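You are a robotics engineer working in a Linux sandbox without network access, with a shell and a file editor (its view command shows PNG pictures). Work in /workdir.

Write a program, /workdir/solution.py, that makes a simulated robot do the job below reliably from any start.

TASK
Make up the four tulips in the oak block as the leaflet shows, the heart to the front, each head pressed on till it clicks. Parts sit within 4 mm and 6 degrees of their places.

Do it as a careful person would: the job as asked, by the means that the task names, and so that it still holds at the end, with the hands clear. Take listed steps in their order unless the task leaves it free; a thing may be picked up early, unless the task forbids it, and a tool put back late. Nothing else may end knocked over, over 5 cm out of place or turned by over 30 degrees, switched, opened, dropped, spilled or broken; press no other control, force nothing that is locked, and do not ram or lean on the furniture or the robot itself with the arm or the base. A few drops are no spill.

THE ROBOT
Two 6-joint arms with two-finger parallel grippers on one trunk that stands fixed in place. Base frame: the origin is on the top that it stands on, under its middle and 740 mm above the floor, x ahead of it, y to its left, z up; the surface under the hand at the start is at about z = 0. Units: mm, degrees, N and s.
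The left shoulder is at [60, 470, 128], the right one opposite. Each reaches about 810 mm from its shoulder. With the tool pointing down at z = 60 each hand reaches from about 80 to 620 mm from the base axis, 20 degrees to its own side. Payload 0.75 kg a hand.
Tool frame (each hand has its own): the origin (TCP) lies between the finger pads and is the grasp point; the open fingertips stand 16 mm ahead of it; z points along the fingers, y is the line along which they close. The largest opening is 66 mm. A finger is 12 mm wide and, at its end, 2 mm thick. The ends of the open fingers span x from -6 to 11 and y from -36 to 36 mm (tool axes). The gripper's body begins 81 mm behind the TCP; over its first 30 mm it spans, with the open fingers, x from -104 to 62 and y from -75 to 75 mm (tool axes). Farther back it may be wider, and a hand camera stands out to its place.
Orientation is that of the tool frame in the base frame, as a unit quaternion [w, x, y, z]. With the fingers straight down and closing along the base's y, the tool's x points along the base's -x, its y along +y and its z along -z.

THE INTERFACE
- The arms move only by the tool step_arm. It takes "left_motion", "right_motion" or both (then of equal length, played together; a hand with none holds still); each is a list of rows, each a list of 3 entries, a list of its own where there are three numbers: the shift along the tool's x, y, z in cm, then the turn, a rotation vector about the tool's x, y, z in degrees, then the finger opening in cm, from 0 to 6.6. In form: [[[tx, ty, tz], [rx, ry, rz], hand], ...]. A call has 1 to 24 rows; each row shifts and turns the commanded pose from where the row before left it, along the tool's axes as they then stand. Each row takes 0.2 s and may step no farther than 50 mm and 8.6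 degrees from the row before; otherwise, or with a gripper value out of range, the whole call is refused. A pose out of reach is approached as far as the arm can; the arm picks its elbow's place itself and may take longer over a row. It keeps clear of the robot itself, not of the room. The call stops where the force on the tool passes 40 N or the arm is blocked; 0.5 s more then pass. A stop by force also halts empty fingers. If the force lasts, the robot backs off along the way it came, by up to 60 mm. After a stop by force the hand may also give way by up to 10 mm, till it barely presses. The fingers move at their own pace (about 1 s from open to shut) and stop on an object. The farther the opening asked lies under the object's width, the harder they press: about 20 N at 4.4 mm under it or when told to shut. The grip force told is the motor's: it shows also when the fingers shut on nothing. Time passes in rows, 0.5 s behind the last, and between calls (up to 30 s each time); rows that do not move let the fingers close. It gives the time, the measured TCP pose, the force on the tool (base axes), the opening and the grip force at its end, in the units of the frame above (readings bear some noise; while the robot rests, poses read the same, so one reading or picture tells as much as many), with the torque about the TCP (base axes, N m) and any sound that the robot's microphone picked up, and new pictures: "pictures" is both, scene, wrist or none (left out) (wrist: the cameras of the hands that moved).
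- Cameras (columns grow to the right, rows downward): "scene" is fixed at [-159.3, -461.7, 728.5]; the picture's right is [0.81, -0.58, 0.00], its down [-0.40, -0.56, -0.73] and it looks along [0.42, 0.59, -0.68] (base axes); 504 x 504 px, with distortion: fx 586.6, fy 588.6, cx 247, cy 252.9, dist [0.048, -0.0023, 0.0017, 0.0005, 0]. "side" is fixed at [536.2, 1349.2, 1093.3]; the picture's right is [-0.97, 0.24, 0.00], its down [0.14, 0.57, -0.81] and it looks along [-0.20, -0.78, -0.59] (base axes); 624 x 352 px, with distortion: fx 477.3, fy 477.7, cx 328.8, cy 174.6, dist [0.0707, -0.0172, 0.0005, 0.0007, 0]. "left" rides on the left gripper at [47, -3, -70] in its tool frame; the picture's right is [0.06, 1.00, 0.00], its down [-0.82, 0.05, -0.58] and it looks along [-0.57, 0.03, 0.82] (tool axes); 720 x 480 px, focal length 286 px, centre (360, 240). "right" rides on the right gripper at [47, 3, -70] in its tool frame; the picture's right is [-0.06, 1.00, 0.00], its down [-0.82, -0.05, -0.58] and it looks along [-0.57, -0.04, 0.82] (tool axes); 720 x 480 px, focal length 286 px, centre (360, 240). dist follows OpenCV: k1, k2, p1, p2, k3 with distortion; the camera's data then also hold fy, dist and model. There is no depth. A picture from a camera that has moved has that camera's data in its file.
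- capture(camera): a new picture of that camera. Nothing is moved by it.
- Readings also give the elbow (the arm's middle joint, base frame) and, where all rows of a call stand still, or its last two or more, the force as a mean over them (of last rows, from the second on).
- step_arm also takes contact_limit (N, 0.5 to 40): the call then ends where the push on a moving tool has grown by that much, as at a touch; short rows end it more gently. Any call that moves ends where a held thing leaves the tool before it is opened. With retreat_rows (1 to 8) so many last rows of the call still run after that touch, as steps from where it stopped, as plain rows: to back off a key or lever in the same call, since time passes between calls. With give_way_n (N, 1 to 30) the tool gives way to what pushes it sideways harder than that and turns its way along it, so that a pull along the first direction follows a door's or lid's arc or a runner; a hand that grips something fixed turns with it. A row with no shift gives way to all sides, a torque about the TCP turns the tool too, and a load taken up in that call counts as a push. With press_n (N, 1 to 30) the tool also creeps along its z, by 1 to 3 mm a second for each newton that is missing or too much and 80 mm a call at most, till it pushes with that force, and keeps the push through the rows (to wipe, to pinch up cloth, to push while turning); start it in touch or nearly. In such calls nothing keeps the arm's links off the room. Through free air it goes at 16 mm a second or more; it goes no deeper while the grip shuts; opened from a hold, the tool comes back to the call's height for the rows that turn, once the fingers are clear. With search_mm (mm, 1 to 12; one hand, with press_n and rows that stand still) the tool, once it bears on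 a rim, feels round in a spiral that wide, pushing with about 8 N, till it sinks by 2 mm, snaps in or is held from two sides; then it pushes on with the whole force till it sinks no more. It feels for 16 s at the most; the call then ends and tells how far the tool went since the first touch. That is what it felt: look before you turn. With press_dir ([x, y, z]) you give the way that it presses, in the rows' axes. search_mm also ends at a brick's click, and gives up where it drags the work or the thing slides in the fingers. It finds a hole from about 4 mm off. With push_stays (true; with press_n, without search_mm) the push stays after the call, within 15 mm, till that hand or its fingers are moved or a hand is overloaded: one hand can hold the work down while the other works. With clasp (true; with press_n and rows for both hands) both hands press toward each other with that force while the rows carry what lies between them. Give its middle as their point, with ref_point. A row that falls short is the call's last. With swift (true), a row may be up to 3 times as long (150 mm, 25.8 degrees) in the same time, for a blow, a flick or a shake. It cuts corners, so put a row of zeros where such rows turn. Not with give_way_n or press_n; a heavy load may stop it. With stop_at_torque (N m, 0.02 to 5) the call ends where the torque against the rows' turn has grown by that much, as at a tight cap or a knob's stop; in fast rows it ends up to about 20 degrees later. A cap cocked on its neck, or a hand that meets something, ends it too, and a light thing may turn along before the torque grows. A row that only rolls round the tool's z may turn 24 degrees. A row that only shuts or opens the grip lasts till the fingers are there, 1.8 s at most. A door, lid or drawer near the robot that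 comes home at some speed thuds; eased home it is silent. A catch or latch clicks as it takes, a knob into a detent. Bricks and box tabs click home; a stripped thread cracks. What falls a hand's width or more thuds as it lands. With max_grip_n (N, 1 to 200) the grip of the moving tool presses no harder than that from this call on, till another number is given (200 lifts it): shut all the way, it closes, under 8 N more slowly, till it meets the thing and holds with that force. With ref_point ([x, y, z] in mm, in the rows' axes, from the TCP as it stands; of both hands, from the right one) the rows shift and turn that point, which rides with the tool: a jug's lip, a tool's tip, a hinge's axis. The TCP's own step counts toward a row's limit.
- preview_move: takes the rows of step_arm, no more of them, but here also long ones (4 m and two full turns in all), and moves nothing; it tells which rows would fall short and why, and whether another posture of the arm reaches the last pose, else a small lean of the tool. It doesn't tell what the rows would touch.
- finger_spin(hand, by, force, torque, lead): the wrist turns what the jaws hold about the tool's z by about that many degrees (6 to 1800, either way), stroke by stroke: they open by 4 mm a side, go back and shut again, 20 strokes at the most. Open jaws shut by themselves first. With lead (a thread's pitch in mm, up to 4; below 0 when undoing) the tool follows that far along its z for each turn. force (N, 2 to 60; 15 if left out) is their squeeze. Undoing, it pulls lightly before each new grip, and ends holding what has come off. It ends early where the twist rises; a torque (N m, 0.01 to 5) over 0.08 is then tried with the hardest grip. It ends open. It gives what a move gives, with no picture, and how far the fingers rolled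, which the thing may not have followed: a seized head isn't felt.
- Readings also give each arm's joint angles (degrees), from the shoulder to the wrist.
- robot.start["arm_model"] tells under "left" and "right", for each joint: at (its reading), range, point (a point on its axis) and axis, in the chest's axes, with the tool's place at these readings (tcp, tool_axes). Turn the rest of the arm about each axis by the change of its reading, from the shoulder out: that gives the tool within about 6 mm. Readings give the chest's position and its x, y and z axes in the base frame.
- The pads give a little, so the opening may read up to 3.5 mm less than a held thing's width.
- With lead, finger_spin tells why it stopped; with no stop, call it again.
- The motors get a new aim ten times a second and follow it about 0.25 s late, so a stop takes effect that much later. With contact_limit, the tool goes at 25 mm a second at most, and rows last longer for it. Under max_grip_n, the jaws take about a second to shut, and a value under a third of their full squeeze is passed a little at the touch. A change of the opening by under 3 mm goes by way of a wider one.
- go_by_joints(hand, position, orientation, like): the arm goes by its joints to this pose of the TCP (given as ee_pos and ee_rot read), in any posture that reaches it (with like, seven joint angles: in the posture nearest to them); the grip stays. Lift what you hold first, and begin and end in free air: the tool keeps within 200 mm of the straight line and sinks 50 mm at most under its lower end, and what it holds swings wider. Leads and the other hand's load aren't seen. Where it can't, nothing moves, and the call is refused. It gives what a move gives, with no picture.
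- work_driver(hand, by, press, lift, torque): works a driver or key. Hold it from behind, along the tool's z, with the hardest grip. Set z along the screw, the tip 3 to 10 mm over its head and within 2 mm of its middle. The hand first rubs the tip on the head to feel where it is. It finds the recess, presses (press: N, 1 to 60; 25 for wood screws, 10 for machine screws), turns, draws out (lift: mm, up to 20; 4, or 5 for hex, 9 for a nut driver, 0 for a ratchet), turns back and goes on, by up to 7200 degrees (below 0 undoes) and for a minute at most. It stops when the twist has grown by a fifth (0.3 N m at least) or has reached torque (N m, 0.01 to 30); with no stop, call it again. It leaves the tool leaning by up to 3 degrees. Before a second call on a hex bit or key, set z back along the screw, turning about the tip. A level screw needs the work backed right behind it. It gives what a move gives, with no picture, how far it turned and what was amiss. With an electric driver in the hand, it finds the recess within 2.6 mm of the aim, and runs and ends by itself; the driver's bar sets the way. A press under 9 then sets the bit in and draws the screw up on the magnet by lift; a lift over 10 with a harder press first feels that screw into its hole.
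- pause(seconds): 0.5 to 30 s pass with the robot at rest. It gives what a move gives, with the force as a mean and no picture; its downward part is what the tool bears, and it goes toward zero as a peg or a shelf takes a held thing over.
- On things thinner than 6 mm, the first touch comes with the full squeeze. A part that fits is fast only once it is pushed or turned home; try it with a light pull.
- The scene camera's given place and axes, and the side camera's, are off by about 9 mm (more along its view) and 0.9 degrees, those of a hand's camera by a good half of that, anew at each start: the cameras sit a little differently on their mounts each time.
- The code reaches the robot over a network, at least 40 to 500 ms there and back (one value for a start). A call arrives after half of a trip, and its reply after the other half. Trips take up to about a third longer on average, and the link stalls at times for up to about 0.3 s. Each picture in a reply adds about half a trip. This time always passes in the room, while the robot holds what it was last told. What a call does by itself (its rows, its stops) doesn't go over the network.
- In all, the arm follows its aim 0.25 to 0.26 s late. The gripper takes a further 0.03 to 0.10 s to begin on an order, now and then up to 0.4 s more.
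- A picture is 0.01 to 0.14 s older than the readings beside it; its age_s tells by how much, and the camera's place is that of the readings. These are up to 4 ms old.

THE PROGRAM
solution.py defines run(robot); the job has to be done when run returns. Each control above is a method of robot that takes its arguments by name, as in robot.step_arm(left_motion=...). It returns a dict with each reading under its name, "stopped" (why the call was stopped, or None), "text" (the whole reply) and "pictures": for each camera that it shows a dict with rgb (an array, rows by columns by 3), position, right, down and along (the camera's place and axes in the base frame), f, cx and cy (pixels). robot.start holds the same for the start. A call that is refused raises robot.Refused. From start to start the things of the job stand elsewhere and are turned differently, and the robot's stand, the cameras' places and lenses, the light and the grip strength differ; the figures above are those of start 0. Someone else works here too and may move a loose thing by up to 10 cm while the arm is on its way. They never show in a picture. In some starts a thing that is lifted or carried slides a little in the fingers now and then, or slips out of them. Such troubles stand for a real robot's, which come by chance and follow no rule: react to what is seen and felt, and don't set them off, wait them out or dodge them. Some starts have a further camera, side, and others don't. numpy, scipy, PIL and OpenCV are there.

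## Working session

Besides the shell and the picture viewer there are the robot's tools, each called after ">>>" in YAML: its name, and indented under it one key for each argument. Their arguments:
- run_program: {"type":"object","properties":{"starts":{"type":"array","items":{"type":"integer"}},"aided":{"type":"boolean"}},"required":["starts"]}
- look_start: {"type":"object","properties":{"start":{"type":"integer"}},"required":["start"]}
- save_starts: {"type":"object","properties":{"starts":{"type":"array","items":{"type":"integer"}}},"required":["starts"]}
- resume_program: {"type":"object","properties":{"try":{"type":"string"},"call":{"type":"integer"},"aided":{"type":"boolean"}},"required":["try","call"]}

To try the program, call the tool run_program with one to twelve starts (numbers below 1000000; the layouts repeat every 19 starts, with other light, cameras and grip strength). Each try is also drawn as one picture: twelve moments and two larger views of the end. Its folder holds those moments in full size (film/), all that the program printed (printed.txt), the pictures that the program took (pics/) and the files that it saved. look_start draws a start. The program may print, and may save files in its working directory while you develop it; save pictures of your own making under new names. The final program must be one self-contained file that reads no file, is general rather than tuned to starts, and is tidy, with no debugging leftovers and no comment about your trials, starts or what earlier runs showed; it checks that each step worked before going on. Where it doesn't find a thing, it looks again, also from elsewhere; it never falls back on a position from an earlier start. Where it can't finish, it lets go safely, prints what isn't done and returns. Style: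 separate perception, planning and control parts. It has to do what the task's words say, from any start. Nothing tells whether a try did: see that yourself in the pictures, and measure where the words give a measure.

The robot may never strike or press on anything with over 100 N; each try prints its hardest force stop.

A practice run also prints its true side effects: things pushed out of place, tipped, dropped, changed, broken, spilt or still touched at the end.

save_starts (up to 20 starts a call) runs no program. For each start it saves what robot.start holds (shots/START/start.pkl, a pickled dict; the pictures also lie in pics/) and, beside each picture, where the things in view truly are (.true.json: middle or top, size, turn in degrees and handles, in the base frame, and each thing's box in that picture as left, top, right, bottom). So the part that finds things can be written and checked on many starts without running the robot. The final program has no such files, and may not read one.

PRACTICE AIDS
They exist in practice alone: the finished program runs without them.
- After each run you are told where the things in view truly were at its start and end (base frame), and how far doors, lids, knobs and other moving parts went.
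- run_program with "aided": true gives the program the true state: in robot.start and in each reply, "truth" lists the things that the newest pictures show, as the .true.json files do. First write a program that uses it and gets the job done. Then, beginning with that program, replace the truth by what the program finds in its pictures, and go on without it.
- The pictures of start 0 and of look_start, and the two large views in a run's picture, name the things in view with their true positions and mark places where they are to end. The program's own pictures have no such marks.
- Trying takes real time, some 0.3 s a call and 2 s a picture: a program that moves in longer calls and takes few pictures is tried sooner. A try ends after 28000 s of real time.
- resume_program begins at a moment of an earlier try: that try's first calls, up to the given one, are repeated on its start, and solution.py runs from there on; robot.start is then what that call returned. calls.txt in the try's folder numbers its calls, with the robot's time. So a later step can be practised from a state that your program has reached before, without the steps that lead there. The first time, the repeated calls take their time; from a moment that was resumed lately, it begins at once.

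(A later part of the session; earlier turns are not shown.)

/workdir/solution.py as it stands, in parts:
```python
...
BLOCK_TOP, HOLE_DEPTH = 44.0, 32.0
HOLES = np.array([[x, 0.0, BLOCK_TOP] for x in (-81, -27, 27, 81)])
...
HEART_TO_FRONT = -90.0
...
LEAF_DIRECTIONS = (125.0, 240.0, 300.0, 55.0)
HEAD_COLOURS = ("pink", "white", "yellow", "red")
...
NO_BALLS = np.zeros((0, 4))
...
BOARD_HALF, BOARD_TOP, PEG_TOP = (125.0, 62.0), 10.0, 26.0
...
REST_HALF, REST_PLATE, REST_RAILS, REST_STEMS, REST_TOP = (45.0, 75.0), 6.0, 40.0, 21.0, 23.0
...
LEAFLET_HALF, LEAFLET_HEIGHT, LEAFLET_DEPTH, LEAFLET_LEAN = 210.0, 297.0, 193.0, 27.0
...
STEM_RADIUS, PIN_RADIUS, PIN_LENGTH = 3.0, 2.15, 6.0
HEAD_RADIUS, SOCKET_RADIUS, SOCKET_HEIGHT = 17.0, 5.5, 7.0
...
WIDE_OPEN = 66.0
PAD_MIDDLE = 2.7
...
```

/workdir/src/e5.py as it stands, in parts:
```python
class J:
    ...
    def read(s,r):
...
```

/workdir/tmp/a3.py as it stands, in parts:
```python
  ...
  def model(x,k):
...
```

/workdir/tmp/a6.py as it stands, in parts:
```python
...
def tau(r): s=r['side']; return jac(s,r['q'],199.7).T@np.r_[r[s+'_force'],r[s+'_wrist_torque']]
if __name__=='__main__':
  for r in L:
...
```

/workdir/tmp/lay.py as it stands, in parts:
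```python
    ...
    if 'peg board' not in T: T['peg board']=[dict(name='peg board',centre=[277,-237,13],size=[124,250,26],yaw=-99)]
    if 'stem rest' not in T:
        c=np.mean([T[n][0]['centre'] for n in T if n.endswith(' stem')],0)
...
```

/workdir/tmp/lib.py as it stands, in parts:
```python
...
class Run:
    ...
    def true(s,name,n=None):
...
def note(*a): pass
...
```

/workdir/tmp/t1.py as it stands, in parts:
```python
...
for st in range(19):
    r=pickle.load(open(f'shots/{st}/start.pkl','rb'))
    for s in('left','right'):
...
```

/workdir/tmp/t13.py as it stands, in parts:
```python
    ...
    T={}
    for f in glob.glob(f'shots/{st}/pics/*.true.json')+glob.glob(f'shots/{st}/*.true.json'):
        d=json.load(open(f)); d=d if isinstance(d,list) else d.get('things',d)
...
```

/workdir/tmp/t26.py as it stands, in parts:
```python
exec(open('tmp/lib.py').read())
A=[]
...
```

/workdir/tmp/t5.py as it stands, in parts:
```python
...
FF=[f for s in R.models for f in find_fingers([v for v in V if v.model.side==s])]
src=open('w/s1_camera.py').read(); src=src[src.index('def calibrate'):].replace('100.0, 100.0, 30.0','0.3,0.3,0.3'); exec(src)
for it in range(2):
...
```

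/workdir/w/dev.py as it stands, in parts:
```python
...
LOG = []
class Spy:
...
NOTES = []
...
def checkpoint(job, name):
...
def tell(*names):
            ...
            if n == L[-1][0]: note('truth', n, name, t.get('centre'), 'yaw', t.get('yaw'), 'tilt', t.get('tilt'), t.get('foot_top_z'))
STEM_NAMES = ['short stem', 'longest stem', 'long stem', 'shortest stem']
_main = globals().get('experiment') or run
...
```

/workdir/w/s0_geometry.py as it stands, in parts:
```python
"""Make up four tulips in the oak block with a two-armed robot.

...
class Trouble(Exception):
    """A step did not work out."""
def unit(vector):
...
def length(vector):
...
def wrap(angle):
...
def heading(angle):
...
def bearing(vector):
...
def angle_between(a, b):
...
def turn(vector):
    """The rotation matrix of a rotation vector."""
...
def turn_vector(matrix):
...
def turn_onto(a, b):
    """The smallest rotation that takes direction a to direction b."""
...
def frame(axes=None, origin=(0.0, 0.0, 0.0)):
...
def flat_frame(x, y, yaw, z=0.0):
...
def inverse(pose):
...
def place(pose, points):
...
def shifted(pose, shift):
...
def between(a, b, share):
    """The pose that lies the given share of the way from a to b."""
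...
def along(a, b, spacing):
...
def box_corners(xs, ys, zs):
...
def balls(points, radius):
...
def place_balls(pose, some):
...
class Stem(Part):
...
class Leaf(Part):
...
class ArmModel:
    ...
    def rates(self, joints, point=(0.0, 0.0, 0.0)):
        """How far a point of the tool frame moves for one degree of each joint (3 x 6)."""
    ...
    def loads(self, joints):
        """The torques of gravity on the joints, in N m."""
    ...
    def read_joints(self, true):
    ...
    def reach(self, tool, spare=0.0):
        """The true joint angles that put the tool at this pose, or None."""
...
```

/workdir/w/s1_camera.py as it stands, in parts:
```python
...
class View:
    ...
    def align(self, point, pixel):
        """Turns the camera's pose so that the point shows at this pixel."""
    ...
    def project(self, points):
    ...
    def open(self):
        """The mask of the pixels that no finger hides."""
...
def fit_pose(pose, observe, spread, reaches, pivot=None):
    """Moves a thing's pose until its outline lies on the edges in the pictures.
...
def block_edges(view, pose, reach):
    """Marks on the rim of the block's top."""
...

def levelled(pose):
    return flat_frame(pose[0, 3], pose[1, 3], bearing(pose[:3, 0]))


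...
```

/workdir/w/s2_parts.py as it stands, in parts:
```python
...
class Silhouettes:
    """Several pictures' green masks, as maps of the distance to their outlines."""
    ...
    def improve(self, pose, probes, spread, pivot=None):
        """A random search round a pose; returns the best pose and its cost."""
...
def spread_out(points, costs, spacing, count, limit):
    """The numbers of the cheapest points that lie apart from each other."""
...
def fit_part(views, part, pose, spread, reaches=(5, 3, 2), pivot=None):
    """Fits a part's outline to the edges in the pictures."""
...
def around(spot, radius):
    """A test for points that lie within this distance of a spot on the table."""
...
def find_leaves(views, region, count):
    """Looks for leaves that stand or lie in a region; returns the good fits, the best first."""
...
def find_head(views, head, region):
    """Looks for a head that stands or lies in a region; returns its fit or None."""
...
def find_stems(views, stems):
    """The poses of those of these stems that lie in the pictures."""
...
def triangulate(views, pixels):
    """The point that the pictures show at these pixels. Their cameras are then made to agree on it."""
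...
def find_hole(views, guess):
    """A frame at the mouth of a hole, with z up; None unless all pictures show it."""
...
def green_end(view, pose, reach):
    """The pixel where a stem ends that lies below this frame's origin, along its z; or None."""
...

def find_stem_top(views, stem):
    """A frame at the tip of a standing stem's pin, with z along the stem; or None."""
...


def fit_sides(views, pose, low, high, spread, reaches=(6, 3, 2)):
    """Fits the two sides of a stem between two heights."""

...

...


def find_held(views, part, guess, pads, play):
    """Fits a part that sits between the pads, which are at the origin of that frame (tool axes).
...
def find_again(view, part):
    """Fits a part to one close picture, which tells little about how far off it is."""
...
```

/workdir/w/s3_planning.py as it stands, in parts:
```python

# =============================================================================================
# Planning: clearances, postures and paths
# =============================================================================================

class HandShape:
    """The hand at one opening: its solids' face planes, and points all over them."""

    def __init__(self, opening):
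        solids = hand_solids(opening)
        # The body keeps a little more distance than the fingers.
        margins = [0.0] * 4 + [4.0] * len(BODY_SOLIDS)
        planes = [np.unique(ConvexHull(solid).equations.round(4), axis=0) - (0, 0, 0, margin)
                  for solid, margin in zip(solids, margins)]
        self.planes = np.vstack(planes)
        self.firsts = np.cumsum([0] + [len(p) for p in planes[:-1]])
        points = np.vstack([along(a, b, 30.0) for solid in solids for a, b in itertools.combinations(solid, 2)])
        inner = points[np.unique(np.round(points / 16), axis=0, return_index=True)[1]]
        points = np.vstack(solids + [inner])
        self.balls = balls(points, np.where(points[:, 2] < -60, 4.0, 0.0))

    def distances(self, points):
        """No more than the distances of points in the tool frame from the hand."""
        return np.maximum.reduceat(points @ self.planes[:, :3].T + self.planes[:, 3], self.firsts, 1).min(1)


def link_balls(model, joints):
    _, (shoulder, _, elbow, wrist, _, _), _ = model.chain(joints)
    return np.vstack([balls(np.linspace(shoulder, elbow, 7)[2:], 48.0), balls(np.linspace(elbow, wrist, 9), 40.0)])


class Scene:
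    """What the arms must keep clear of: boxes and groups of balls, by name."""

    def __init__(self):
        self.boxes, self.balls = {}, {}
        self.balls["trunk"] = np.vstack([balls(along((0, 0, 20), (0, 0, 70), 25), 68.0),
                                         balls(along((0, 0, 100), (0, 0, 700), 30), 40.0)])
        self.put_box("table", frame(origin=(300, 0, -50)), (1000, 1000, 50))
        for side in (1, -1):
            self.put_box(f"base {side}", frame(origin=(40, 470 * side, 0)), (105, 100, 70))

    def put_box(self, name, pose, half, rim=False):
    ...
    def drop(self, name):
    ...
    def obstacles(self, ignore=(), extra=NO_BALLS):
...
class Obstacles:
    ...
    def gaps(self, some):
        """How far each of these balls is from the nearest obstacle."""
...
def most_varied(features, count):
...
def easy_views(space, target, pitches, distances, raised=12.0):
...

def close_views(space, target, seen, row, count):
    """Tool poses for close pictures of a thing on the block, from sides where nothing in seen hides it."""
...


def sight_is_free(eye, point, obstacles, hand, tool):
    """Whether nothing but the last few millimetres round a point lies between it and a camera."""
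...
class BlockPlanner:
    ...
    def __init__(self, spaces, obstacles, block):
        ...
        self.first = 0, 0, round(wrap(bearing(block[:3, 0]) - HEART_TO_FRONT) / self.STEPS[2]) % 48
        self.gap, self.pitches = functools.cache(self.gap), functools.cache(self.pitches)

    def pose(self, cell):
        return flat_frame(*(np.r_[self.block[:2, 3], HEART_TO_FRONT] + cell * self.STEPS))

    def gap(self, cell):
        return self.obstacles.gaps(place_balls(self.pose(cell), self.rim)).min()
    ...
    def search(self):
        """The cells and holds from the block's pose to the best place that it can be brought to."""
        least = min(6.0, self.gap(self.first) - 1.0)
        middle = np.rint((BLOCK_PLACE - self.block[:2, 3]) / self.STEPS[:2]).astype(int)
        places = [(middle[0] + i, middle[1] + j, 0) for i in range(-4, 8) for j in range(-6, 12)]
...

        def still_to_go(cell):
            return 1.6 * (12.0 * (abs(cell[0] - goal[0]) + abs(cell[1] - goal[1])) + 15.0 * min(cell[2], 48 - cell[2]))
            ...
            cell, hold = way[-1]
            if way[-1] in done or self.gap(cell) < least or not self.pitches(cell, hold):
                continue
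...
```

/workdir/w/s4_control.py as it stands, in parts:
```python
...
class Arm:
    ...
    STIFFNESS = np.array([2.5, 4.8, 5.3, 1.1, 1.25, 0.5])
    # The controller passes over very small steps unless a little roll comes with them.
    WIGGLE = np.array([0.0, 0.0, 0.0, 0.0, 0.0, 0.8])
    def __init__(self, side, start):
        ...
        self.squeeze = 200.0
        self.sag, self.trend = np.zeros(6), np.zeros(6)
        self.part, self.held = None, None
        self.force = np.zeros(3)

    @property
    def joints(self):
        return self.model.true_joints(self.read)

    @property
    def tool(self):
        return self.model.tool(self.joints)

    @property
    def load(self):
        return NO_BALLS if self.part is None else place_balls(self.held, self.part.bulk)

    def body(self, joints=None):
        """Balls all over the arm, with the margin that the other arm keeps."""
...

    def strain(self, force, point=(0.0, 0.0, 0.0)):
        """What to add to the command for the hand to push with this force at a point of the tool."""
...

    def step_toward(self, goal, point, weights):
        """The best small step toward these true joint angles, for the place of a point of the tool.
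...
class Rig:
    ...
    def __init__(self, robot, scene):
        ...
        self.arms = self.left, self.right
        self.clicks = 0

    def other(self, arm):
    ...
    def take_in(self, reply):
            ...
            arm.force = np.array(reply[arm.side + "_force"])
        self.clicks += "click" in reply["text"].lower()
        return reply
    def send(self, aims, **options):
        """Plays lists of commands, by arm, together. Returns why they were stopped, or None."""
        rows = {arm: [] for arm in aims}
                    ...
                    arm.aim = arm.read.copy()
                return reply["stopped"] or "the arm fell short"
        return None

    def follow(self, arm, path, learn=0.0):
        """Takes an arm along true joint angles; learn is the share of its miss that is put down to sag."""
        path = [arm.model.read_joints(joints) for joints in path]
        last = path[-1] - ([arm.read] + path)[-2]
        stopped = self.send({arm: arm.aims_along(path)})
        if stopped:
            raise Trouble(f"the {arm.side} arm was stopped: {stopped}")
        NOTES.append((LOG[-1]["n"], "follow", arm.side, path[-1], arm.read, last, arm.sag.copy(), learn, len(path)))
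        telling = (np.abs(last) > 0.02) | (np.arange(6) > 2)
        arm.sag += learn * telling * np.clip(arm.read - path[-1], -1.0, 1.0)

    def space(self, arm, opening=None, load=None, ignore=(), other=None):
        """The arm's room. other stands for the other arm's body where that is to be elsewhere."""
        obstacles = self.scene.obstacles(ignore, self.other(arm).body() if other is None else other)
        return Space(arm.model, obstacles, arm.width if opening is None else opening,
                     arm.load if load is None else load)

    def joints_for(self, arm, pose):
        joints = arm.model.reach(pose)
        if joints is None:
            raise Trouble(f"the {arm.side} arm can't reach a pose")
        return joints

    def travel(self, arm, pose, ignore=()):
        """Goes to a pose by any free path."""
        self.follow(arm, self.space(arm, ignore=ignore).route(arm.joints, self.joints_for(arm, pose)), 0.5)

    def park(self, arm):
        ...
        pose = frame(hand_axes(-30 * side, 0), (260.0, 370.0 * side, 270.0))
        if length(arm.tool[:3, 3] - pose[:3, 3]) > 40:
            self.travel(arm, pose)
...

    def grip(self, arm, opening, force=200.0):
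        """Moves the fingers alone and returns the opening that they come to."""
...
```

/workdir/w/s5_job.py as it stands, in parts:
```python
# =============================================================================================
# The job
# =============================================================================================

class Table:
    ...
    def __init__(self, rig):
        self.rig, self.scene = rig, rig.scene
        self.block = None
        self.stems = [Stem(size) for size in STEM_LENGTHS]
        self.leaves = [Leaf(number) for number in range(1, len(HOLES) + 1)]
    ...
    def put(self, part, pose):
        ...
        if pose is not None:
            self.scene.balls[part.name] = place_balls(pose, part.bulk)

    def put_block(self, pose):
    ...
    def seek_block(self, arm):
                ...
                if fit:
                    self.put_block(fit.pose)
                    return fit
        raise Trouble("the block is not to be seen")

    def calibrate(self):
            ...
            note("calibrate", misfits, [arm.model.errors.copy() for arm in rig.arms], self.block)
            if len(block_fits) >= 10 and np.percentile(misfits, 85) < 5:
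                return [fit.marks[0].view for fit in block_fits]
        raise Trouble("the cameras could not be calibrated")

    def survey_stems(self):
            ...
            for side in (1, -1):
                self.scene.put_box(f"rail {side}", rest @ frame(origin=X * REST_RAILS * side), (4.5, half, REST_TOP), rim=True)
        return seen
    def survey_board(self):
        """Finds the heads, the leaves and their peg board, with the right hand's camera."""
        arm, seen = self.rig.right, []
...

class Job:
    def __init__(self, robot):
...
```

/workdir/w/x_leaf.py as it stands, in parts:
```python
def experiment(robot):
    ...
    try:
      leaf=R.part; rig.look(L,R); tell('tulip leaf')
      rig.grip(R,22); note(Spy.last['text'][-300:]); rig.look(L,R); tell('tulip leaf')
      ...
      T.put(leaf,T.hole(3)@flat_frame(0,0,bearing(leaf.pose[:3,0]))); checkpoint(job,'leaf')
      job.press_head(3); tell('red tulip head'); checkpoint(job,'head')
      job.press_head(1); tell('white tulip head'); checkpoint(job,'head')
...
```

```bash
cd /workdir; python3 - <<'EOF'
s=open('w/s1_camera.py').read()
s=s.replace('''def levelled(pose):''','''def refit_block(views, guess):
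    """Fits the rim of a block that stands on the table near this pose."""

    def observe(pose, reach):
        found = [block_edges(view, pose, reach) for view in views]
        return [marks for marks, _ in found], sum(count for _, count in found)

    return fit_pose(levelled(guess), observe, [0.01, 0.01, 2.0, 4.0, 4.0, 0.5], (14, 7, 4))


def levelled(pose):''')
open('w/s1_camera.py','w').write(s)

s=open('w/s2_parts.py').read()
a=s.index('def find_stem_top('); b=s.index('def fit_sides(')
s=s[:a]+'''def find_shoulder(views, stem):
    """A frame on the line of a standing stem's upper part, about where its pin begins; or None."""
    piece = Stem(50.0)
    pose = stem.pose @ frame(origin=Z * (stem.size - piece.size))
    pivot = pose @ frame(origin=Z * (piece.shoulder - 12.0))
    pose, _ = Silhouettes(views).improve(pose, piece.probes[:-1], [0.7, 0.7, 0.01, 3.5, 3.5, 0.01], pivot)
    fit = fit_sides(views, pose, 5.0, piece.shoulder - 4.0, [1, 1, 0.01, 2, 2, 0.01])
    return fit.pose @ frame(origin=Z * piece.shoulder) if fit.support > 0.35 else None


def find_stem_top(views, stem):
    """A frame at the tip of a standing stem's pin, with z along the stem; or None."""
    shoulder = find_shoulder(views, stem)
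    pixels = [None if shoulder is None else green_end(view, shoulder, 6.0) for view in views]
    if any(pixel is None for pixel in pixels):
        return None
    return frame(shoulder[:3, :3], triangulate(views, pixels)) @ frame(origin=Z * PIN_LENGTH)


def stem_excess(view, stem):
    """How much higher a stem stands in its hole than it should; None if its end isn't seen."""
    shoulder = find_shoulder([view], stem)
    pixel = None if shoulder is None else green_end(view, shoulder @ frame(origin=Z * 12), 19.0)
    if pixel is None:
        return None
    heights = np.arange(-12.0, 36.0, 0.2)
    return heights[length(view.project(place(shoulder, heights[:, None] * Z)) - pixel).argmin()]


'''+s[b:]
s+='''

def fit_closely(views, part, pose, spread):
    """Fits a part to close pictures, whose cameras are then made to agree on its place."""
    fit = fit_part(views, part, pose, spread, (8, 5))
    for _ in range(2):
        middle = fit.pose @ frame(origin=part.probes[:, :3].mean(0))
        for view in views:
            alone = fit_part([view], part, fit.pose, [0.01, 0.01, 0.01, 1, 1, 1], (4, 2), middle).pose
            view.align(middle[:3, 3], view.project(place(alone, part.probes[:, :3].mean(0))))
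        fit = fit_part(views, part, fit.pose, spread, (4, 2, 2), middle)
    return fit


def find_threaded_leaf(views, hole, highest):
    """Fits the leaf that is on the stem in this hole, at whatever height and heading; or None."""
    leaf, silhouettes = Leaf(0), Silhouettes(views)
    grid = box_corners(np.arange(0.0, highest, 4.0), range(0, 360, 8), [0.0])
    guesses = np.array([hole @ flat_frame(0, 0, yaw, height) @ frame(turn(Y * 3)) for height, yaw, _ in grid])
    costs = silhouettes.costs(guesses, leaf.probes[6:]) + 0.3 * (grid[:, 0] > 0)
    tips = guesses[:, :3, 3] + 30 * guesses[:, :3, 0]
    fits = []
    for guess in guesses[spread_out(tips, costs, 16.0, 3, 4.0)]:
        guess, _ = silhouettes.improve(guess, leaf.probes, [1.5, 1.5, 6, 1.5, 1.5, 1])
        fits.append(fit_part(views, leaf, guess, [2, 2, 8, 2, 2, 1.5], (8, 5, 3)))
    fit = fits and fit_closely(views, leaf, max(fits, key=lambda fit: fit.support).pose, [2, 2, 8, 2, 2, 1.5])
    return fit if fit and fit.support > 0.4 else None
'''
open('w/s2_parts.py','w').write(s)

s=open('w/s3_planning.py').read()
a=s.index('def close_views('); b=s.index('def sight_is_free(')
s=s[:a]+'''def close_views(space, target, pitches, seen, row, count):
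    """Tool poses for close pictures of a thing on the block, from sides where nothing in seen hides it."""
    ways = []
    for pose, _ in easy_views(space, target, pitches, (150, 185)):
        eye = (pose @ space.model.mount)[:3, 3]
        if abs(unit((eye - target) * (1, 1, 0)) @ row) < 0.95 and seen.gaps(balls(along(target, eye, 6.0)[3:], 5.0)).min() > 0:
            ways.append((pose, unit(eye - target) * (1.0, 1.0, 0.7)))
    return [ways[k][0] for k in most_varied(np.array([sight for _, sight in ways]).reshape(-1, 3), count)]


'''+s[b:]
open('w/s3_planning.py','w').write(s)

s=open('w/s4_control.py').read()
s=s.replace('''    # The controller passes''','''    # How far a joint gives way to gravity, in degrees for a N m.
    DROOP = np.array([0.0, -0.28, 0.0, 0.7, 0.4, 0.0])
    # The controller passes''')
s=s.replace("self.sag, self.trend = np.zeros(6), np.zeros(6)","self.sag, self.trend = np.array([0.0, -1.3, 0.0, 0.0, 0.0, 0.0]), np.zeros(6)")
s=s.replace('''    def body(self''','''    @property
    def holds(self):
        """Whether the fingers still span the part that they took."""
        return self.part is not None and self.width > 0.5 * self.part.width

    @property
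    def foot(self):
        """The held part's foot in the tool frame."""
        return self.held[:3, 3]

    def body(self''')
a=s.index('    def strain('); b=s.index('    def step_toward(')
s=s[:a]+'''    def strain(self, joints, force, point=(0.0, 0.0, 0.0)):
        """What to add to the command for the hand to push with this force at a point of the tool."""
        return np.degrees(force @ self.model.rates(joints, point)) / 1000.0 / self.STIFFNESS

    def rest(self, read):
        """The command under which the joints stay at these read angles without strain."""
        return read - self.sag - self.DROOP * self.model.loads(read)

    def aims_along(self, path):
        """Commands that take the joints along a path of read angles, leading each against its friction."""
        aims = []
        for before, after in zip([self.read] + path, path):
            ways = np.sign(after - before) * (np.abs(after - before) > 0.02)
            self.trend = np.where(ways, ways, self.trend)
            aims.append(self.rest(after) + ways * self.FRICTION)
        return aims

'''+s[b:]
s=s.replace('''        self.clicks = 0
''','''        self.snaps = 0
''').replace('''self.clicks += "click" in reply["text"].lower()''','''self.snaps += any(line.startswith("heard") and ("snap" in line or "click" in line) for line in reply["text"].splitlines())''')
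s=s.replace('''        """Plays lists of commands, by arm, together. Returns why they were stopped, or None."""''','''        """Plays lists of commands, by arm, together."""''')
s=s.replace('''                return reply["stopped"] or "the arm fell short"
        return None
''','''                raise Trouble(reply["stopped"] or "an arm fell short")
''')
a=s.index('    def follow('); b=s.index('    def space(')
s=s[:a]+'''    def follow(self, arm, path, learn=0.0):
        """Takes an arm along true joint angles; learn is the share of its miss that is put down to sag."""
        path = [arm.model.read_joints(joints) for joints in path]
        last = path[-1] - ([arm.read] + path)[-2]
        aims, rest = arm.aims_along(path), arm.rest(path[-1])
        self.send({arm: aims + [aim + arm.WIGGLE * way for aim in (aims[-1], rest) for way in (1, -1)] + [rest]})
        NOTES.append((LOG[-1]["n"], "follow", arm.side, path[-1], arm.read, last, arm.sag.copy(), learn, len(path)))
        telling = (np.abs(last) > 0.02) | (np.arange(6) > 2)
        arm.sag += learn * telling * np.clip(arm.read - path[-1], -1.0, 1.0)

    def carry(self, poses, forces):
        """Takes both tools through lists of poses together, each pushing with its list of forces."""
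        aims = {}
        for arm in self.arms:
            path = [arm.model.read_joints(self.joints_for(arm, pose)) for pose in poses[arm]]
            some = [aim + arm.strain(joints, force) for aim, joints, force in zip(arm.aims_along(path), path, forces[arm])]
            aims[arm] = some + [some[-1] + arm.WIGGLE, some[-1]]
        self.send(aims)

'''+s[b:]
s=s.replace("joints = arm.model.reach(pose)\n        if joints is None:\n            raise","joints = arm.model.reach(pose, arm.model.SPARE)\n        if joints is None:\n            raise")
s=s.replace('''    def grip(self''','''    def press(self, arm, most):
        """Presses the held part down harder and harder, until it snaps; returns whether it did."""
        snaps, rest = self.snaps, arm.aim
        for force in np.arange(3.0, most + 0.1, 3.0):
            if self.snaps == snaps:
                self.send({arm: [rest + arm.strain(arm.joints, -Z * force, arm.foot)] * 2})
                note("press", force, place(arm.tool, arm.foot), arm.force, self.snaps)
        return self.snaps > snaps

    def relax(self, arm):
        self.send({arm: [(arm.aim + arm.rest(arm.read)) / 2] + [arm.rest(arm.read)] * 2})

    def grip(self''')
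s=s.replace('''    def travel(self, arm, pose, ignore=()):
        """Goes to a pose by any free path."""
        self.follow(arm, self.space(arm, ignore=ignore)''','''    def travel(self, arm, pose):
        """Goes to a pose by any free path."""
        self.follow(arm, self.space(arm)''')
s=s.replace('''        if length(arm.tool[:3, 3] - pose[:3, 3]) > 40:''','''        if length(arm.tool[:3, 3] - pose[:3, 3]) > 40:''')
open('w/s4_control.py','w').write(s)

s=open('w/s5_job.py').read()
s=s[:s.index('class Job:')].rstrip()+'\n'
s=s.replace('''            self.scene.balls[part.name] = place_balls(pose, part.bulk)
''','''            part.last_seen = place(pose, part.probes[:, :3].mean(0))
            self.scene.balls[part.name] = place_balls(pose, part.bulk)
''')
s=s.replace("# The job\n","# The job: looking\n")
s=s.replace('''                if fit:
                    self.put_block(fit.pose)
                    return fit''','''                if fit:
                    self.put_block(refit_block([fit.marks[0].view], fit.pose).pose if self.calibrated else fit.pose)
                    return fit''')
s=s.replace("        self.block = None\n","        self.block, self.calibrated = None, False\n",1)
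s=s.replace('''np.percentile(misfits, 85) < 5:
''','''np.percentile(misfits, 85) < 5:
                self.calibrated = True
''')
s+='''
    def rescan(self, part, spot, distance, radius):
        """Takes new pictures of a place and notes the loose parts of this one's kind that they show."""
        arm = self.rig.left if spot[1] > 20 else self.rig.right
        views, region = self.views_of(arm, (*spot[:2], 20.0), distance, 3), around(spot, radius)
        if len(views) < 2:
            return
        if isinstance(part, Stem):
            for stem, fit in find_stems(views, self.stems).items():
                if not stem.fitted:
                    self.put(stem, fit.pose)
        elif isinstance(part, Head):
            fit = find_head(views, part, region)
            self.put(part, fit and fit.pose)
        else:
            self.put(part, None)
            for fit in find_leaves(views, region, len(self.leaves)):
                known = [leaf for leaf in self.leaves if leaf.pose is not None and length(leaf.pose[:3, 3] - fit.pose[:3, 3]) < 12]
                leaf = next(iter(known or [leaf for leaf in [part] + self.leaves if leaf.pose is None and not leaf.fitted]), None)
                if leaf is not None and not leaf.fitted:
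                    self.put(leaf, fit.pose)

    def search(self, part):
        """Looks for a part where it was last, then all over the table."""
        spots = sorted(box_corners((200, 400), (-330, -110, 110, 330), [0]), key=lambda spot: length(spot - part.last_seen))
        for spot in [part.last_seen] + spots:
            self.rescan(part, spot, 330, 200)
            if part.pose is not None:
                self.rescan(part, part.last_seen, 260, 90)
            if part.pose is not None:
                note("found", part.name, part.pose)
                return
        raise Trouble(f"the {part.name} is not to be found")

    def close_looks(self, arm, target, pitches, count, ignore):
        """Yields pictures of a thing on the block from one side after another."""
        rig = self.rig
        rig.park(rig.other(arm))
        rig.grip(arm, WIDE_OPEN)
        seen = self.scene.obstacles([part.name for part in ignore])
        for pose in close_views(rig.space(arm), target, pitches, seen, self.block[:3, 0], count):
            rig.travel(arm, pose)
            yield rig.look(arm)
'''
open('w/s5_job.py','w').write(s)

open('w/s6_job.py','w').write('''

# =============================================================================================
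# The job: handling
# =============================================================================================

class Hands:
    """Picks parts up and puts them on their seats. One hand works while the other's camera watches."""

    def __init__(self, rig, table):
        self.rig, self.table = rig, table
        self.random = np.random.default_rng(0)
        # After setbacks, chance has a say in the choice of grasps and ways, so that others get tried.
        self.setbacks = 0

    def whim(self):
        return self.random.uniform(0.0, 1.5 * self.setbacks)

    def working_space(self, arm, part, opening):
        """The arm's room at a part, with its hand empty and the other arm away."""
        return self.rig.space(arm, part.width + opening, NO_BALLS, other=NO_BALLS)

    def choose(self, parts, grasps_of, seat=None):
        """The best arm, part and grasp, of those with which a part can be put on the seat."""
        options = []
        for arm, part in itertools.product(self.rig.arms, parts):
            at_seat = self.rig.space(arm, part.width + 10.0, NO_BALLS, [part.name], NO_BALLS)

            @functools.cache
            def fits(height, pitch, depth):
                held = inverse(hand_on(Grasp(height, pitch, 0.0, depth, 0.0)))
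                return seat is None or any(ways_onto(at_seat, seat._replace(most=seat.least), held))

            grasps = [grasp._replace(cost=grasp.cost + self.whim()) for grasp in grasps_of(part)]
            best = best_grasp(self.working_space(arm, part, 14.0), part, grasps, lambda grasp: fits(grasp.height, grasp.pitch, grasp.depth))
            if best:
                options.append((best[0] - length(arm.model.shoulder - part.last_seen) / 150, arm, part, best[1]))
        if not options:
            raise Trouble(f"there is no room to grasp the {parts[0].name}")
        note("grasp", [(option[0], option[1].side, option[2].name, list(option[3])) for option in sorted(options, key=lambda option: -option[0])[:2]])
        return max(options, key=lambda option: option[0])[1:]

    def grasp(self, arm, part, grasp):
        rig = self.rig
        rig.park(rig.other(arm))
        rig.grip(arm, part.width + 14.0)
        rig.travel(arm, backed(part.pose @ hand_on(grasp), 50))
        fit = find_again(rig.look(arm), part)
        moved = length(place(fit.pose, Z * grasp.height) - place(part.pose, Z * grasp.height))
        note("again", fit.support, moved, fit.pose)
        if fit.support > 0.4 and moved < 6:
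            self.table.put(part, fit.pose)
        elif not part.fitted:
            self.table.put(part, None)
            raise Trouble(f"the {part.name} is no longer where it was")
        tool = part.pose @ hand_on(grasp)
        rig.slide(arm, backed(tool, 30), backed(tool, 8))
        rig.settle(arm, tool, 1.0, weights=(1.0, 1.0, 1.0))
        arm.part, arm.held = part, inverse(hand_on(grasp))
        width = rig.grip(arm, 0.0, 20.0)
        note("gripped", width, arm.tool[:3, 3] - tool[:3, 3])
        if not 0.6 * part.width < width < part.width + 4:
            self.let_go(arm)
            self.table.put(part, part.pose if part.fitted else None)
            raise Trouble(f"the fingers missed the {part.name}")
        self.table.put(part, None)

    def take(self, parts, seat):
        """Sees to it that a hand holds one of these parts; returns that arm."""
        for arm in self.rig.arms:
            if arm.part in parts:
                return arm
        for part in parts:
            if part.pose is None:
                self.table.search(part)
        arm, part, grasp = self.choose(parts, lambda part: grasps_for(part, -(seat.heading or 0.0)), seat)
        self.grasp(arm, part, grasp)
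        arm.source = arm.tool
        axis = (arm.tool @ arm.held)[:3, 2]
        self.rig.slide(arm, shifted(arm.tool, 22 * (axis if axis[2] > 0.9 else Z)), pace=4.0, learn=0.3)
        self.rig.slide(arm, shifted(arm.tool, Z * 23))
        return arm

    def let_go(self, arm, pose=None):
        """Opens the fingers and draws the hand back; the part is then at this pose, or where the hand had it."""
        part, pose = arm.part, arm.tool @ arm.held if pose is None else pose
        self.rig.grip(arm, part.width + 10.0)
        arm.part = None
        self.table.put(part, pose)
        self.rig.slide(arm, backed(arm.tool, 15), backed(arm.tool, RETREAT), pace=9.0)

    def put_back(self, arm):
        """Returns the held part to where it came from."""
        part = arm.part
        self.rig.park(self.rig.other(arm))
        self.rig.travel(arm, shifted(arm.source, Z * 45))
        self.rig.slide(arm, shifted(arm.source, Z * 2), pace=4.0, learn=0.0)
        self.let_go(arm)
        self.table.put(part, None)

    def bring(self, arm, seat, elevation):
        """Takes the held part over a seat; returns the way, and the poses from which the other hand can watch."""
        rig, watcher = self.rig, self.rig.other(arm)
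        way = min(ways_onto(self.working_space(arm, arm.part, 10.0), seat, arm.held), key=lambda way: way.cost + self.whim(), default=None)
        if way is None:
            name = arm.part.name
            self.put_back(arm)
            raise Trouble(f"there is no room to fit the {name}")
        note("way", way.cost, bearing(way.tool[:3, 2]), way.depth, arm.model.reach(way.tool))
        rig.park(watcher)
        rig.grip(watcher, WIDE_OPEN)
        rig.travel(arm, shifted(way.tool, Z * 2 * HOVER))
        low = shifted(way.tool, -Z * way.depth)
        swept = [arm.body(arm.model.reach(pose, arm.model.SPARE)) for pose in (way.tool, between(way.tool, low, 0.5), low, backed(low, RETREAT))]
        space = rig.space(watcher, other=np.vstack([arm.body()] + swept))
        return way, watching_poses(space, seat.pose[:3, 3], elevation, arm, shifted(way.tool, Z * HOVER / 2),
                                   rig.scene.obstacles(["block"]), self.table.block[:3, 0], watcher.joints)

    def see_held(self, arm, views, play):
        """Measures anew how the part sits in the hand; returns whether it was seen."""
        pads = arm.tool @ frame(origin=(PAD_MIDDLE, 0.0, 7.0))
        fit = find_held(views, arm.part, arm.tool @ arm.held, pads, play)
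        if fit.support < 0.55:
            fit = max(fit, find_held(views, arm.part, arm.tool @ arm.held, pads, 3.0), key=lambda fit: fit.support)
        change = inverse(pads) @ fit.pose @ inverse(arm.tool @ arm.held) @ pads
        note("held", fit.support, change[:3, 3], turn_vector(change))
        if fit.support > 0.35:
            arm.held = inverse(arm.tool) @ fit.pose
            if abs(turn_vector(change)[1]) > 9:
                raise Trouble(f"the {arm.part.name} has turned in the fingers")
        return fit.support > 0.35

    def over(self, arm, seat, gap):
        """The tool pose that has the held part in line with a seat, its foot so far above it."""
        part = arm.tool @ arm.held
        return frame(turn_onto(part[:3, 2], seat[:3, 2]) @ part[:3, :3], place(seat, Z * gap)) @ inverse(arm.held)

    def line_up(self, arm, find_seat, gaps):
        """Corrects the hand by both cameras until the part is right over its seat; returns the seat or None."""
        rig, unseen = self.rig, 0
        for attempt in range(9):
            views = rig.look(arm, rig.other(arm))
            if not arm.holds:
                raise Trouble(f"the {arm.part.name} has slipped")
            seat = find_seat(views)
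            if seat is None or not self.see_held(arm, views, 1.0 if attempt == unseen else 0.4):
                note("unseen", seat)
                unseen += 1
                if unseen > 1 + attempt // 3:
                    break
                continue
            off = inverse(seat) @ arm.tool @ arm.held
            aside, lean = length(off[:2, 3]), angle_between(off[:3, 2], Z)
            note("off", off[:3, 3], lean, seat)
            if aside < 0.5 + 0.07 * attempt and lean < 2.5 + 0.2 * attempt and off[2, 3] < gaps[1] + 2:
                return seat
            rough = aside > 2.5 or lean > 5
            rig.settle(arm, self.over(arm, seat, gaps[0 if rough else 1]), 0.8 if rough else 0.45, arm.foot, tries=4)
        return None

    def depth(self, arm, seat):
        return -place(inverse(seat) @ arm.tool, arm.foot)[2]

    def lower(self, arm, seat, depths):
        """Lowers the held part in small steps and rubs it in where it lags; returns how deep it has got."""
        start = self.over(arm, seat, 0.0)
        for depth in depths:
            self.rig.nudge(arm, shifted(start, -seat[:3, 2] * depth), arm.foot, (1.0, 1.0, 0.7), 0.0)
            note("lower", depth, place(inverse(seat) @ arm.tool, arm.foot), arm.force)
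            if self.depth(arm, seat) < depth - 2.5:
                self.rig.rub(arm, arm.foot, 1.5)
                note("rubbed", depth, place(inverse(seat) @ arm.tool, arm.foot), arm.force)
            if self.depth(arm, seat) < depth - 4.5:
                break
        return self.depth(arm, seat)

    def mate(self, arm, seat, find_seat, elevation, enter):
        """Gets the held part started on its seat by enter(measured seat); returns that frame and the way."""
        rig = self.rig
        way, watches = self.bring(arm, seat, elevation)
        try:
            for watch in itertools.islice(watches, 3):
                note("watch", bearing(watch[:3, 2]), angle_between(watch[:3, 2], -Z), rig.other(arm).model.reach(watch))
                rig.travel(rig.other(arm), watch)
                rig.slide(arm, shifted(way.tool, Z * HOVER), pace=5.0)
                for _ in range(2):
                    found = self.line_up(arm, find_seat, (10.0, 3.5))
                    if found is None:
                        break
                    if enter(found):
                        return found, way
                    rig.look(arm, rig.other(arm))
                    rig.slide(arm, self.over(arm, found, 10.0), pace=4.0, learn=0.0)
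            raise Trouble(f"the {arm.part.name} would not go on")
        except Trouble:
            if not arm.holds:
                # A part that slips over its seat may well have fallen onto it.
                return seat.pose, None
            rig.slide(arm, shifted(arm.tool, Z * (2 * HOVER + self.depth(arm, seat.pose))), pace=5.0, learn=0.0)
            raise

    def push_home(self, part, excess):
        """Takes hold of a part that sits too high, and pushes it down."""
        home = shifted(part.pose, -Z * excess)
        lift = BLOCK_TOP + 12 - part.pose[2, 3] if isinstance(part, Stem) else 0.0
        arm, _, grasp = self.choose([part], lambda part: [grasp._replace(height=grasp.height + lift) for grasp in grasps_for(part)])
        self.grasp(arm, part, grasp)
        try:
            self.rig.slide(arm, shifted(arm.tool, -Z * min(excess, 20.0)), pace=4.0, learn=0.0)
            self.rig.press(arm, 12.0 if isinstance(part, Head) else 3.0)
            self.rig.relax(arm)
        finally:
            self.let_go(arm, home)

    def swing(self, leaf, angle):
        """Turns a leaf on its stem by swinging the hand that holds its collar, in as many strokes as it takes."""
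        rig, foot = self.rig, leaf.pose[:3, 3] * (1, 1, 0) + Z * BLOCK_TOP
        options = [(best_swing(rig.space(arm, leaf.width + 11.0, NO_BALLS, [leaf.name], NO_BALLS), foot, angle), arm) for arm in rig.arms]
        options = [(best[0] + self.whim() + (length(arm.tool[:3, 3] - foot) > 250) / 3, arm, *best[1:]) for best, arm in options if best]
        if not options:
            raise Trouble(f"there is no room to turn the {leaf.name}")
        _, arm, pitch, first, last = min(options, key=lambda option: option[0])
        note("swing", angle, arm.side, pitch, first, last)
        arc = [collar_hand(foot, azimuth, pitch) for azimuth in np.linspace(first, last, int(abs(last - first) / 4) + 2)]
        rig.park(rig.other(arm))
        rig.grip(arm, leaf.width + 11.0)
        rig.travel(arm, backed(arc[0], RETREAT))
        rig.slide(arm, backed(arc[0], 30), backed(arc[0], 8))
        try:
            for stroke in range(round(angle / (last - first))):
                if stroke:
                    rig.slide(arm, *arc[::-1], learn=0.3)
                rig.settle(arm, arc[0], 1.0, weights=(1.0, 1.0, 1.0))
                note("collar", rig.grip(arm, 0.0, 10.0))
                rig.slide(arm, *arc[1:], learn=0.0)
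                note("swung", arm.tool[:3, 3] - arc[-1][:3, 3], bearing(arm.tool[:3, 2]), arm.width, arm.force)
                rig.grip(arm, leaf.width + 11.0)
        finally:
            rig.grip(arm, leaf.width + 11.0)
            rig.slide(arm, backed(arm.tool, 15), backed(arm.tool, RETREAT), pace=9.0)
        self.table.put(leaf, flat_frame(*foot[:2], bearing(leaf.pose[:3, 0]) + angle, BLOCK_TOP))
        return arm

    def move_block(self, hold, steps):
        """Squeezes the block between both hands and takes it through these poses, with these pitches of the hands."""
        rig, block = self.rig, self.table.block
        steps = [(block, steps[0][1])] + (steps[1:] or steps)

        def carry(steps, force, gap=0.0):
            rig.carry({arm: [end_hand(pose, hold, arm.side, pitches[k], gap) for pose, pitches in steps] for k, arm in enumerate(rig.arms)},
                      {arm: [pose[:3, 0] * hold.left_end * force * (2 * k - 1) for pose, _ in steps] for k, arm in enumerate(rig.arms)})

        def span():
            left, right = (place(arm.tool, (PAD_MIDDLE, 0.0, -2.0)) for arm in rig.arms)
            return flat_frame(*(left + right)[:2] / 2, bearing(left - right))

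        rig.park(rig.right)
        for arm, pitch in zip(rig.arms, steps[0][1]):
            beside = end_hand(block, hold, arm.side, pitch, 7.0)
            rig.grip(arm, 0.0, 10.0)
            rig.travel(arm, shifted(beside, Z * 45))
            rig.slide(arm, beside, pace=8.0)
            rig.settle(arm, beside, 1.5, weights=(1.0, 1.0, 1.0), tries=2)
        try:
            for force in (0.0, 7.0, 14.0):
                carry(steps[:1], force)
            grip = inverse(span()) @ block
            note("squeezed", grip, rig.left.force, rig.right.force, rig.left.tool[:3, 3], rig.right.tool[:3, 3])
            carry([(between(a, b, share), np.multiply(p, 1 - share) + np.multiply(q, share))
                   for (a, p), (b, q) in zip(steps, steps[1:]) for share in (1 / 3, 2 / 3, 1.0)], 14.0)
            goal, pitches = steps[-1]
            lead = 0.0
            for _ in range(4):
                lag = wrap(bearing(goal[:3, 0]) - bearing((span() @ grip)[:3, 0]))
                note("lag", lag, span() @ grip, rig.left.force, rig.right.force, rig.left.tool[:3, 3], rig.right.tool[:3, 3])
                if abs(lag) < 0.8:
                    break
                lead += 0.8 * lag
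                carry([(goal @ flat_frame(0, 0, lead), pitches)] * 2, 14.0)
            self.table.put_block(span() @ grip)
            carry([(self.table.block, pitches)] * 2, 0.0, 6.0)
        finally:
            for arm in rig.arms:
                rig.slide(arm, shifted(arm.tool, Z * 45), pace=9.0, learn=0.3)


# =============================================================================================
# The job: the leaflet's steps
# =============================================================================================

class Job:
    def __init__(self, robot):
        self.rig = Rig(robot, Scene())
        self.table = Table(self.rig)
        self.hands = Hands(self.rig, self.table)
        self.leaves = [None] * len(HOLES)

    def persist(self, step, *arguments):
        """Tries a step until it has worked."""
        for setbacks in range(6):
            self.hands.setbacks = setbacks
            try:
                if setbacks:
                    self.regroup(setbacks % 3 == 0)
                return step(*arguments)
            except Trouble as trouble:
                reason = trouble
                note("SETBACK", step.__name__, arguments, str(trouble))
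        raise reason

    def regroup(self, afresh):
        """After a setback: forgets a part that has slipped, and puts one that is held back if asked to start afresh."""
        for arm in self.rig.arms:
            if arm.holds and afresh:
                self.hands.put_back(arm)
            elif arm.part is not None and not arm.holds:
                arm.part.last_seen = place(arm.tool @ arm.held, arm.part.probes[:, :3].mean(0))
                arm.part = None

    def nearest_arm(self, point):
        return min(self.rig.arms, key=lambda arm: length(arm.tool[:3, 3] - point))

    def unfit(self, part):
        part.fitted = False
        self.table.put(part, None)
        raise Trouble(f"the {part.name} is not in its place")

    def turn_block(self):
        rig, table = self.rig, self.table
        for _ in range(7):
            rig.park(rig.left)
            rig.grip(rig.right, WIDE_OPEN)
            table.seek_block(rig.right)
            spaces = [rig.space(arm, 0.0, ignore=["block"], other=NO_BALLS) for arm in rig.arms]
            planner = BlockPlanner(spaces, rig.scene.obstacles(["block", "table"]), table.block)
            askew = abs(wrap(bearing(table.block[:3, 0]) - HEART_TO_FRONT))
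            note("block", table.block, askew, planner.unfitness(planner.first), planner.unfitness(planner.goal))
            tell("oak block")
            if askew < 2.0 and planner.unfitness(planner.first) < planner.unfitness(planner.goal) + 15:
                return
            hold, steps = planner.first_stroke()
            note("stroke", hold, len(steps), steps[-1])
            if askew < 2.0 and len(steps) == 1:
                return
            self.hands.move_block(hold, steps)
        raise Trouble("the block could not be turned")

    def insert_stem(self, number):
        hands, table = self.hands, self.table
        stem, seat = table.stems[number], Seat(table.hole(number), 11.0, HOLE_DEPTH - 4.0, None)
        if not stem.fitted:
            arm = hands.take([stem], seat)
            hole, way = hands.mate(arm, seat, lambda views: find_hole(views, seat.pose), 38,
                                   lambda hole: hands.lower(arm, hole, (-1, 2, 5, 8, 11)) > 7)
            if way:
                self.rig.slide(arm, hands.over(arm, hole, -way.depth), pace=3.0, learn=0.0)
            stem.fitted = True
            hands.let_go(arm, frame(origin=(*hole[:2, 3], BLOCK_TOP - HOLE_DEPTH)))
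        self.check_stem(stem)

    def check_stem(self, stem):
        top = place(stem.pose, Z * stem.shoulder)
        excesses = (stem_excess(view, stem) for view in self.table.close_looks(self.nearest_arm(top), top, (55, 65), 4, [stem]))
        excess = next((excess for excess in excesses if excess is not None), None)
        note("stem excess", excess)
        if excess is None:
            self.unfit(stem)
        if excess > 3.5:
            self.table.put(stem, shifted(stem.pose, Z * excess))
            self.hands.push_home(stem, excess)
            raise Trouble(f"the {stem.name} stood too high")

    def top_of(self, number):
        stem = self.table.stems[number]
        return stem.pose @ frame(origin=Z * stem.size)

    def thread_leaf(self, number):
        hands, table, stem = self.hands, self.table, self.table.stems[number]
        seat = Seat(self.top_of(number), 18.0, stem.size - HOLE_DEPTH - 2.0, bearing(table.block[:3, 0]) + LEAF_DIRECTIONS[number])
        if self.leaves[number] is None:
            arm = hands.take([leaf for leaf in table.leaves if not leaf.fitted], seat)
            leaf = arm.part
            top, way = hands.mate(arm, seat, lambda views: find_stem_top(views, stem), 8,
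                                  lambda top: hands.lower(arm, top, (0, 3, 6, 9, 13)) > 8)
            foot = shifted(stem.pose, Z * HOLE_DEPTH)
            self.leaves[number], leaf.fitted = leaf, True
            try:
                if way:
                    line = frame(turn_onto(Z, top[:3, 3] - foot[:3, 3]), top[:3, 3])
                    self.rig.slide(arm, hands.over(arm, line, -way.depth), pace=6.0, learn=0.0)
                    note("down", place(inverse(line) @ arm.tool, arm.foot), arm.force)
            finally:
                hands.let_go(arm, foot @ flat_frame(0, 0, bearing((arm.tool @ arm.held)[:3, 0])))
        self.point_leaf(number)

    def see_leaf(self, number):
        """Measures a threaded leaf; returns by how much it has yet to be turned."""
        table, leaf, stem = self.table, self.leaves[number], self.table.stems[number]
        hole, views = shifted(stem.pose, Z * HOLE_DEPTH), []
        target = hole[:3, 3] + Z * 42
        for view in table.close_looks(self.nearest_arm(target), target, (25, 40, 55, 65), 5, [leaf, stem]):
            views.append(view)
            if len(views) >= 3:
                block = refit_block(views, table.block)
                fit = find_threaded_leaf(views, hole, stem.size - HOLE_DEPTH)
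                if fit:
                    table.put_block(block.pose if block.support > 0.15 else table.block)
                    table.put(leaf, fit.pose)
                    error = wrap(bearing(table.block[:3, 0]) + LEAF_DIRECTIONS[number] - bearing(np.cross(fit.pose[:3, 1], Z)))
                    note("leaf", number, error, fit.support, bearing(np.cross(fit.pose[:3, 1], Z)), block.support, bearing(block.pose[:3, 0]), fit.pose)
                    tell_leaf(hole)
                    return error
        self.leaves[number] = None
        self.unfit(leaf)

    def point_leaf(self, number):
        for attempt in range(8):
            error, leaf = self.see_leaf(number), self.leaves[number]
            if leaf.pose[2, 3] > BLOCK_TOP + 3.5:
                self.hands.push_home(leaf, leaf.pose[2, 3] - BLOCK_TOP)
            elif abs(error) > 2.0 + 0.25 * attempt:
                self.hands.swing(leaf, error)
            else:
                return
        raise Trouble(f"leaf {number + 1} could not be pointed the right way")

    def press_head(self, number):
        rig, hands, stem, head = self.rig, self.hands, self.table.stems[number], self.table.heads[number]
        seat = Seat(self.top_of(number), SOCKET_HEIGHT + 2.0, SOCKET_HEIGHT + 2.0, None)

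        def enter(top):
            snaps = rig.snaps
            if hands.lower(arm, top, (0.0, 2.0, 4.0)) > 0.5 and rig.snaps == snaps:
                rig.press(arm, 15.0)
            seated = rig.snaps > snaps or hands.depth(arm, top) > 6.0
            note("seated", seated, hands.depth(arm, top), rig.snaps - snaps)
            rig.relax(arm)
            return seated

        if not head.fitted:
            arm = hands.take([head], seat)
            top, _ = hands.mate(arm, seat, lambda views: find_stem_top(views, stem), 5, enter)
            head.fitted = True
            hands.let_go(arm, frame(origin=(*top[:2, 3], seat.pose[2, 3] - PIN_LENGTH)))
        self.check_head(number)

    def check_head(self, number):
        table, head, views = self.table, self.table.heads[number], []
        target = head.pose[:3, 3] + Z * 10
        for view in table.close_looks(self.nearest_arm(target), target, (60, 70), 4, [head, table.stems[number]]):
            views.append(view)
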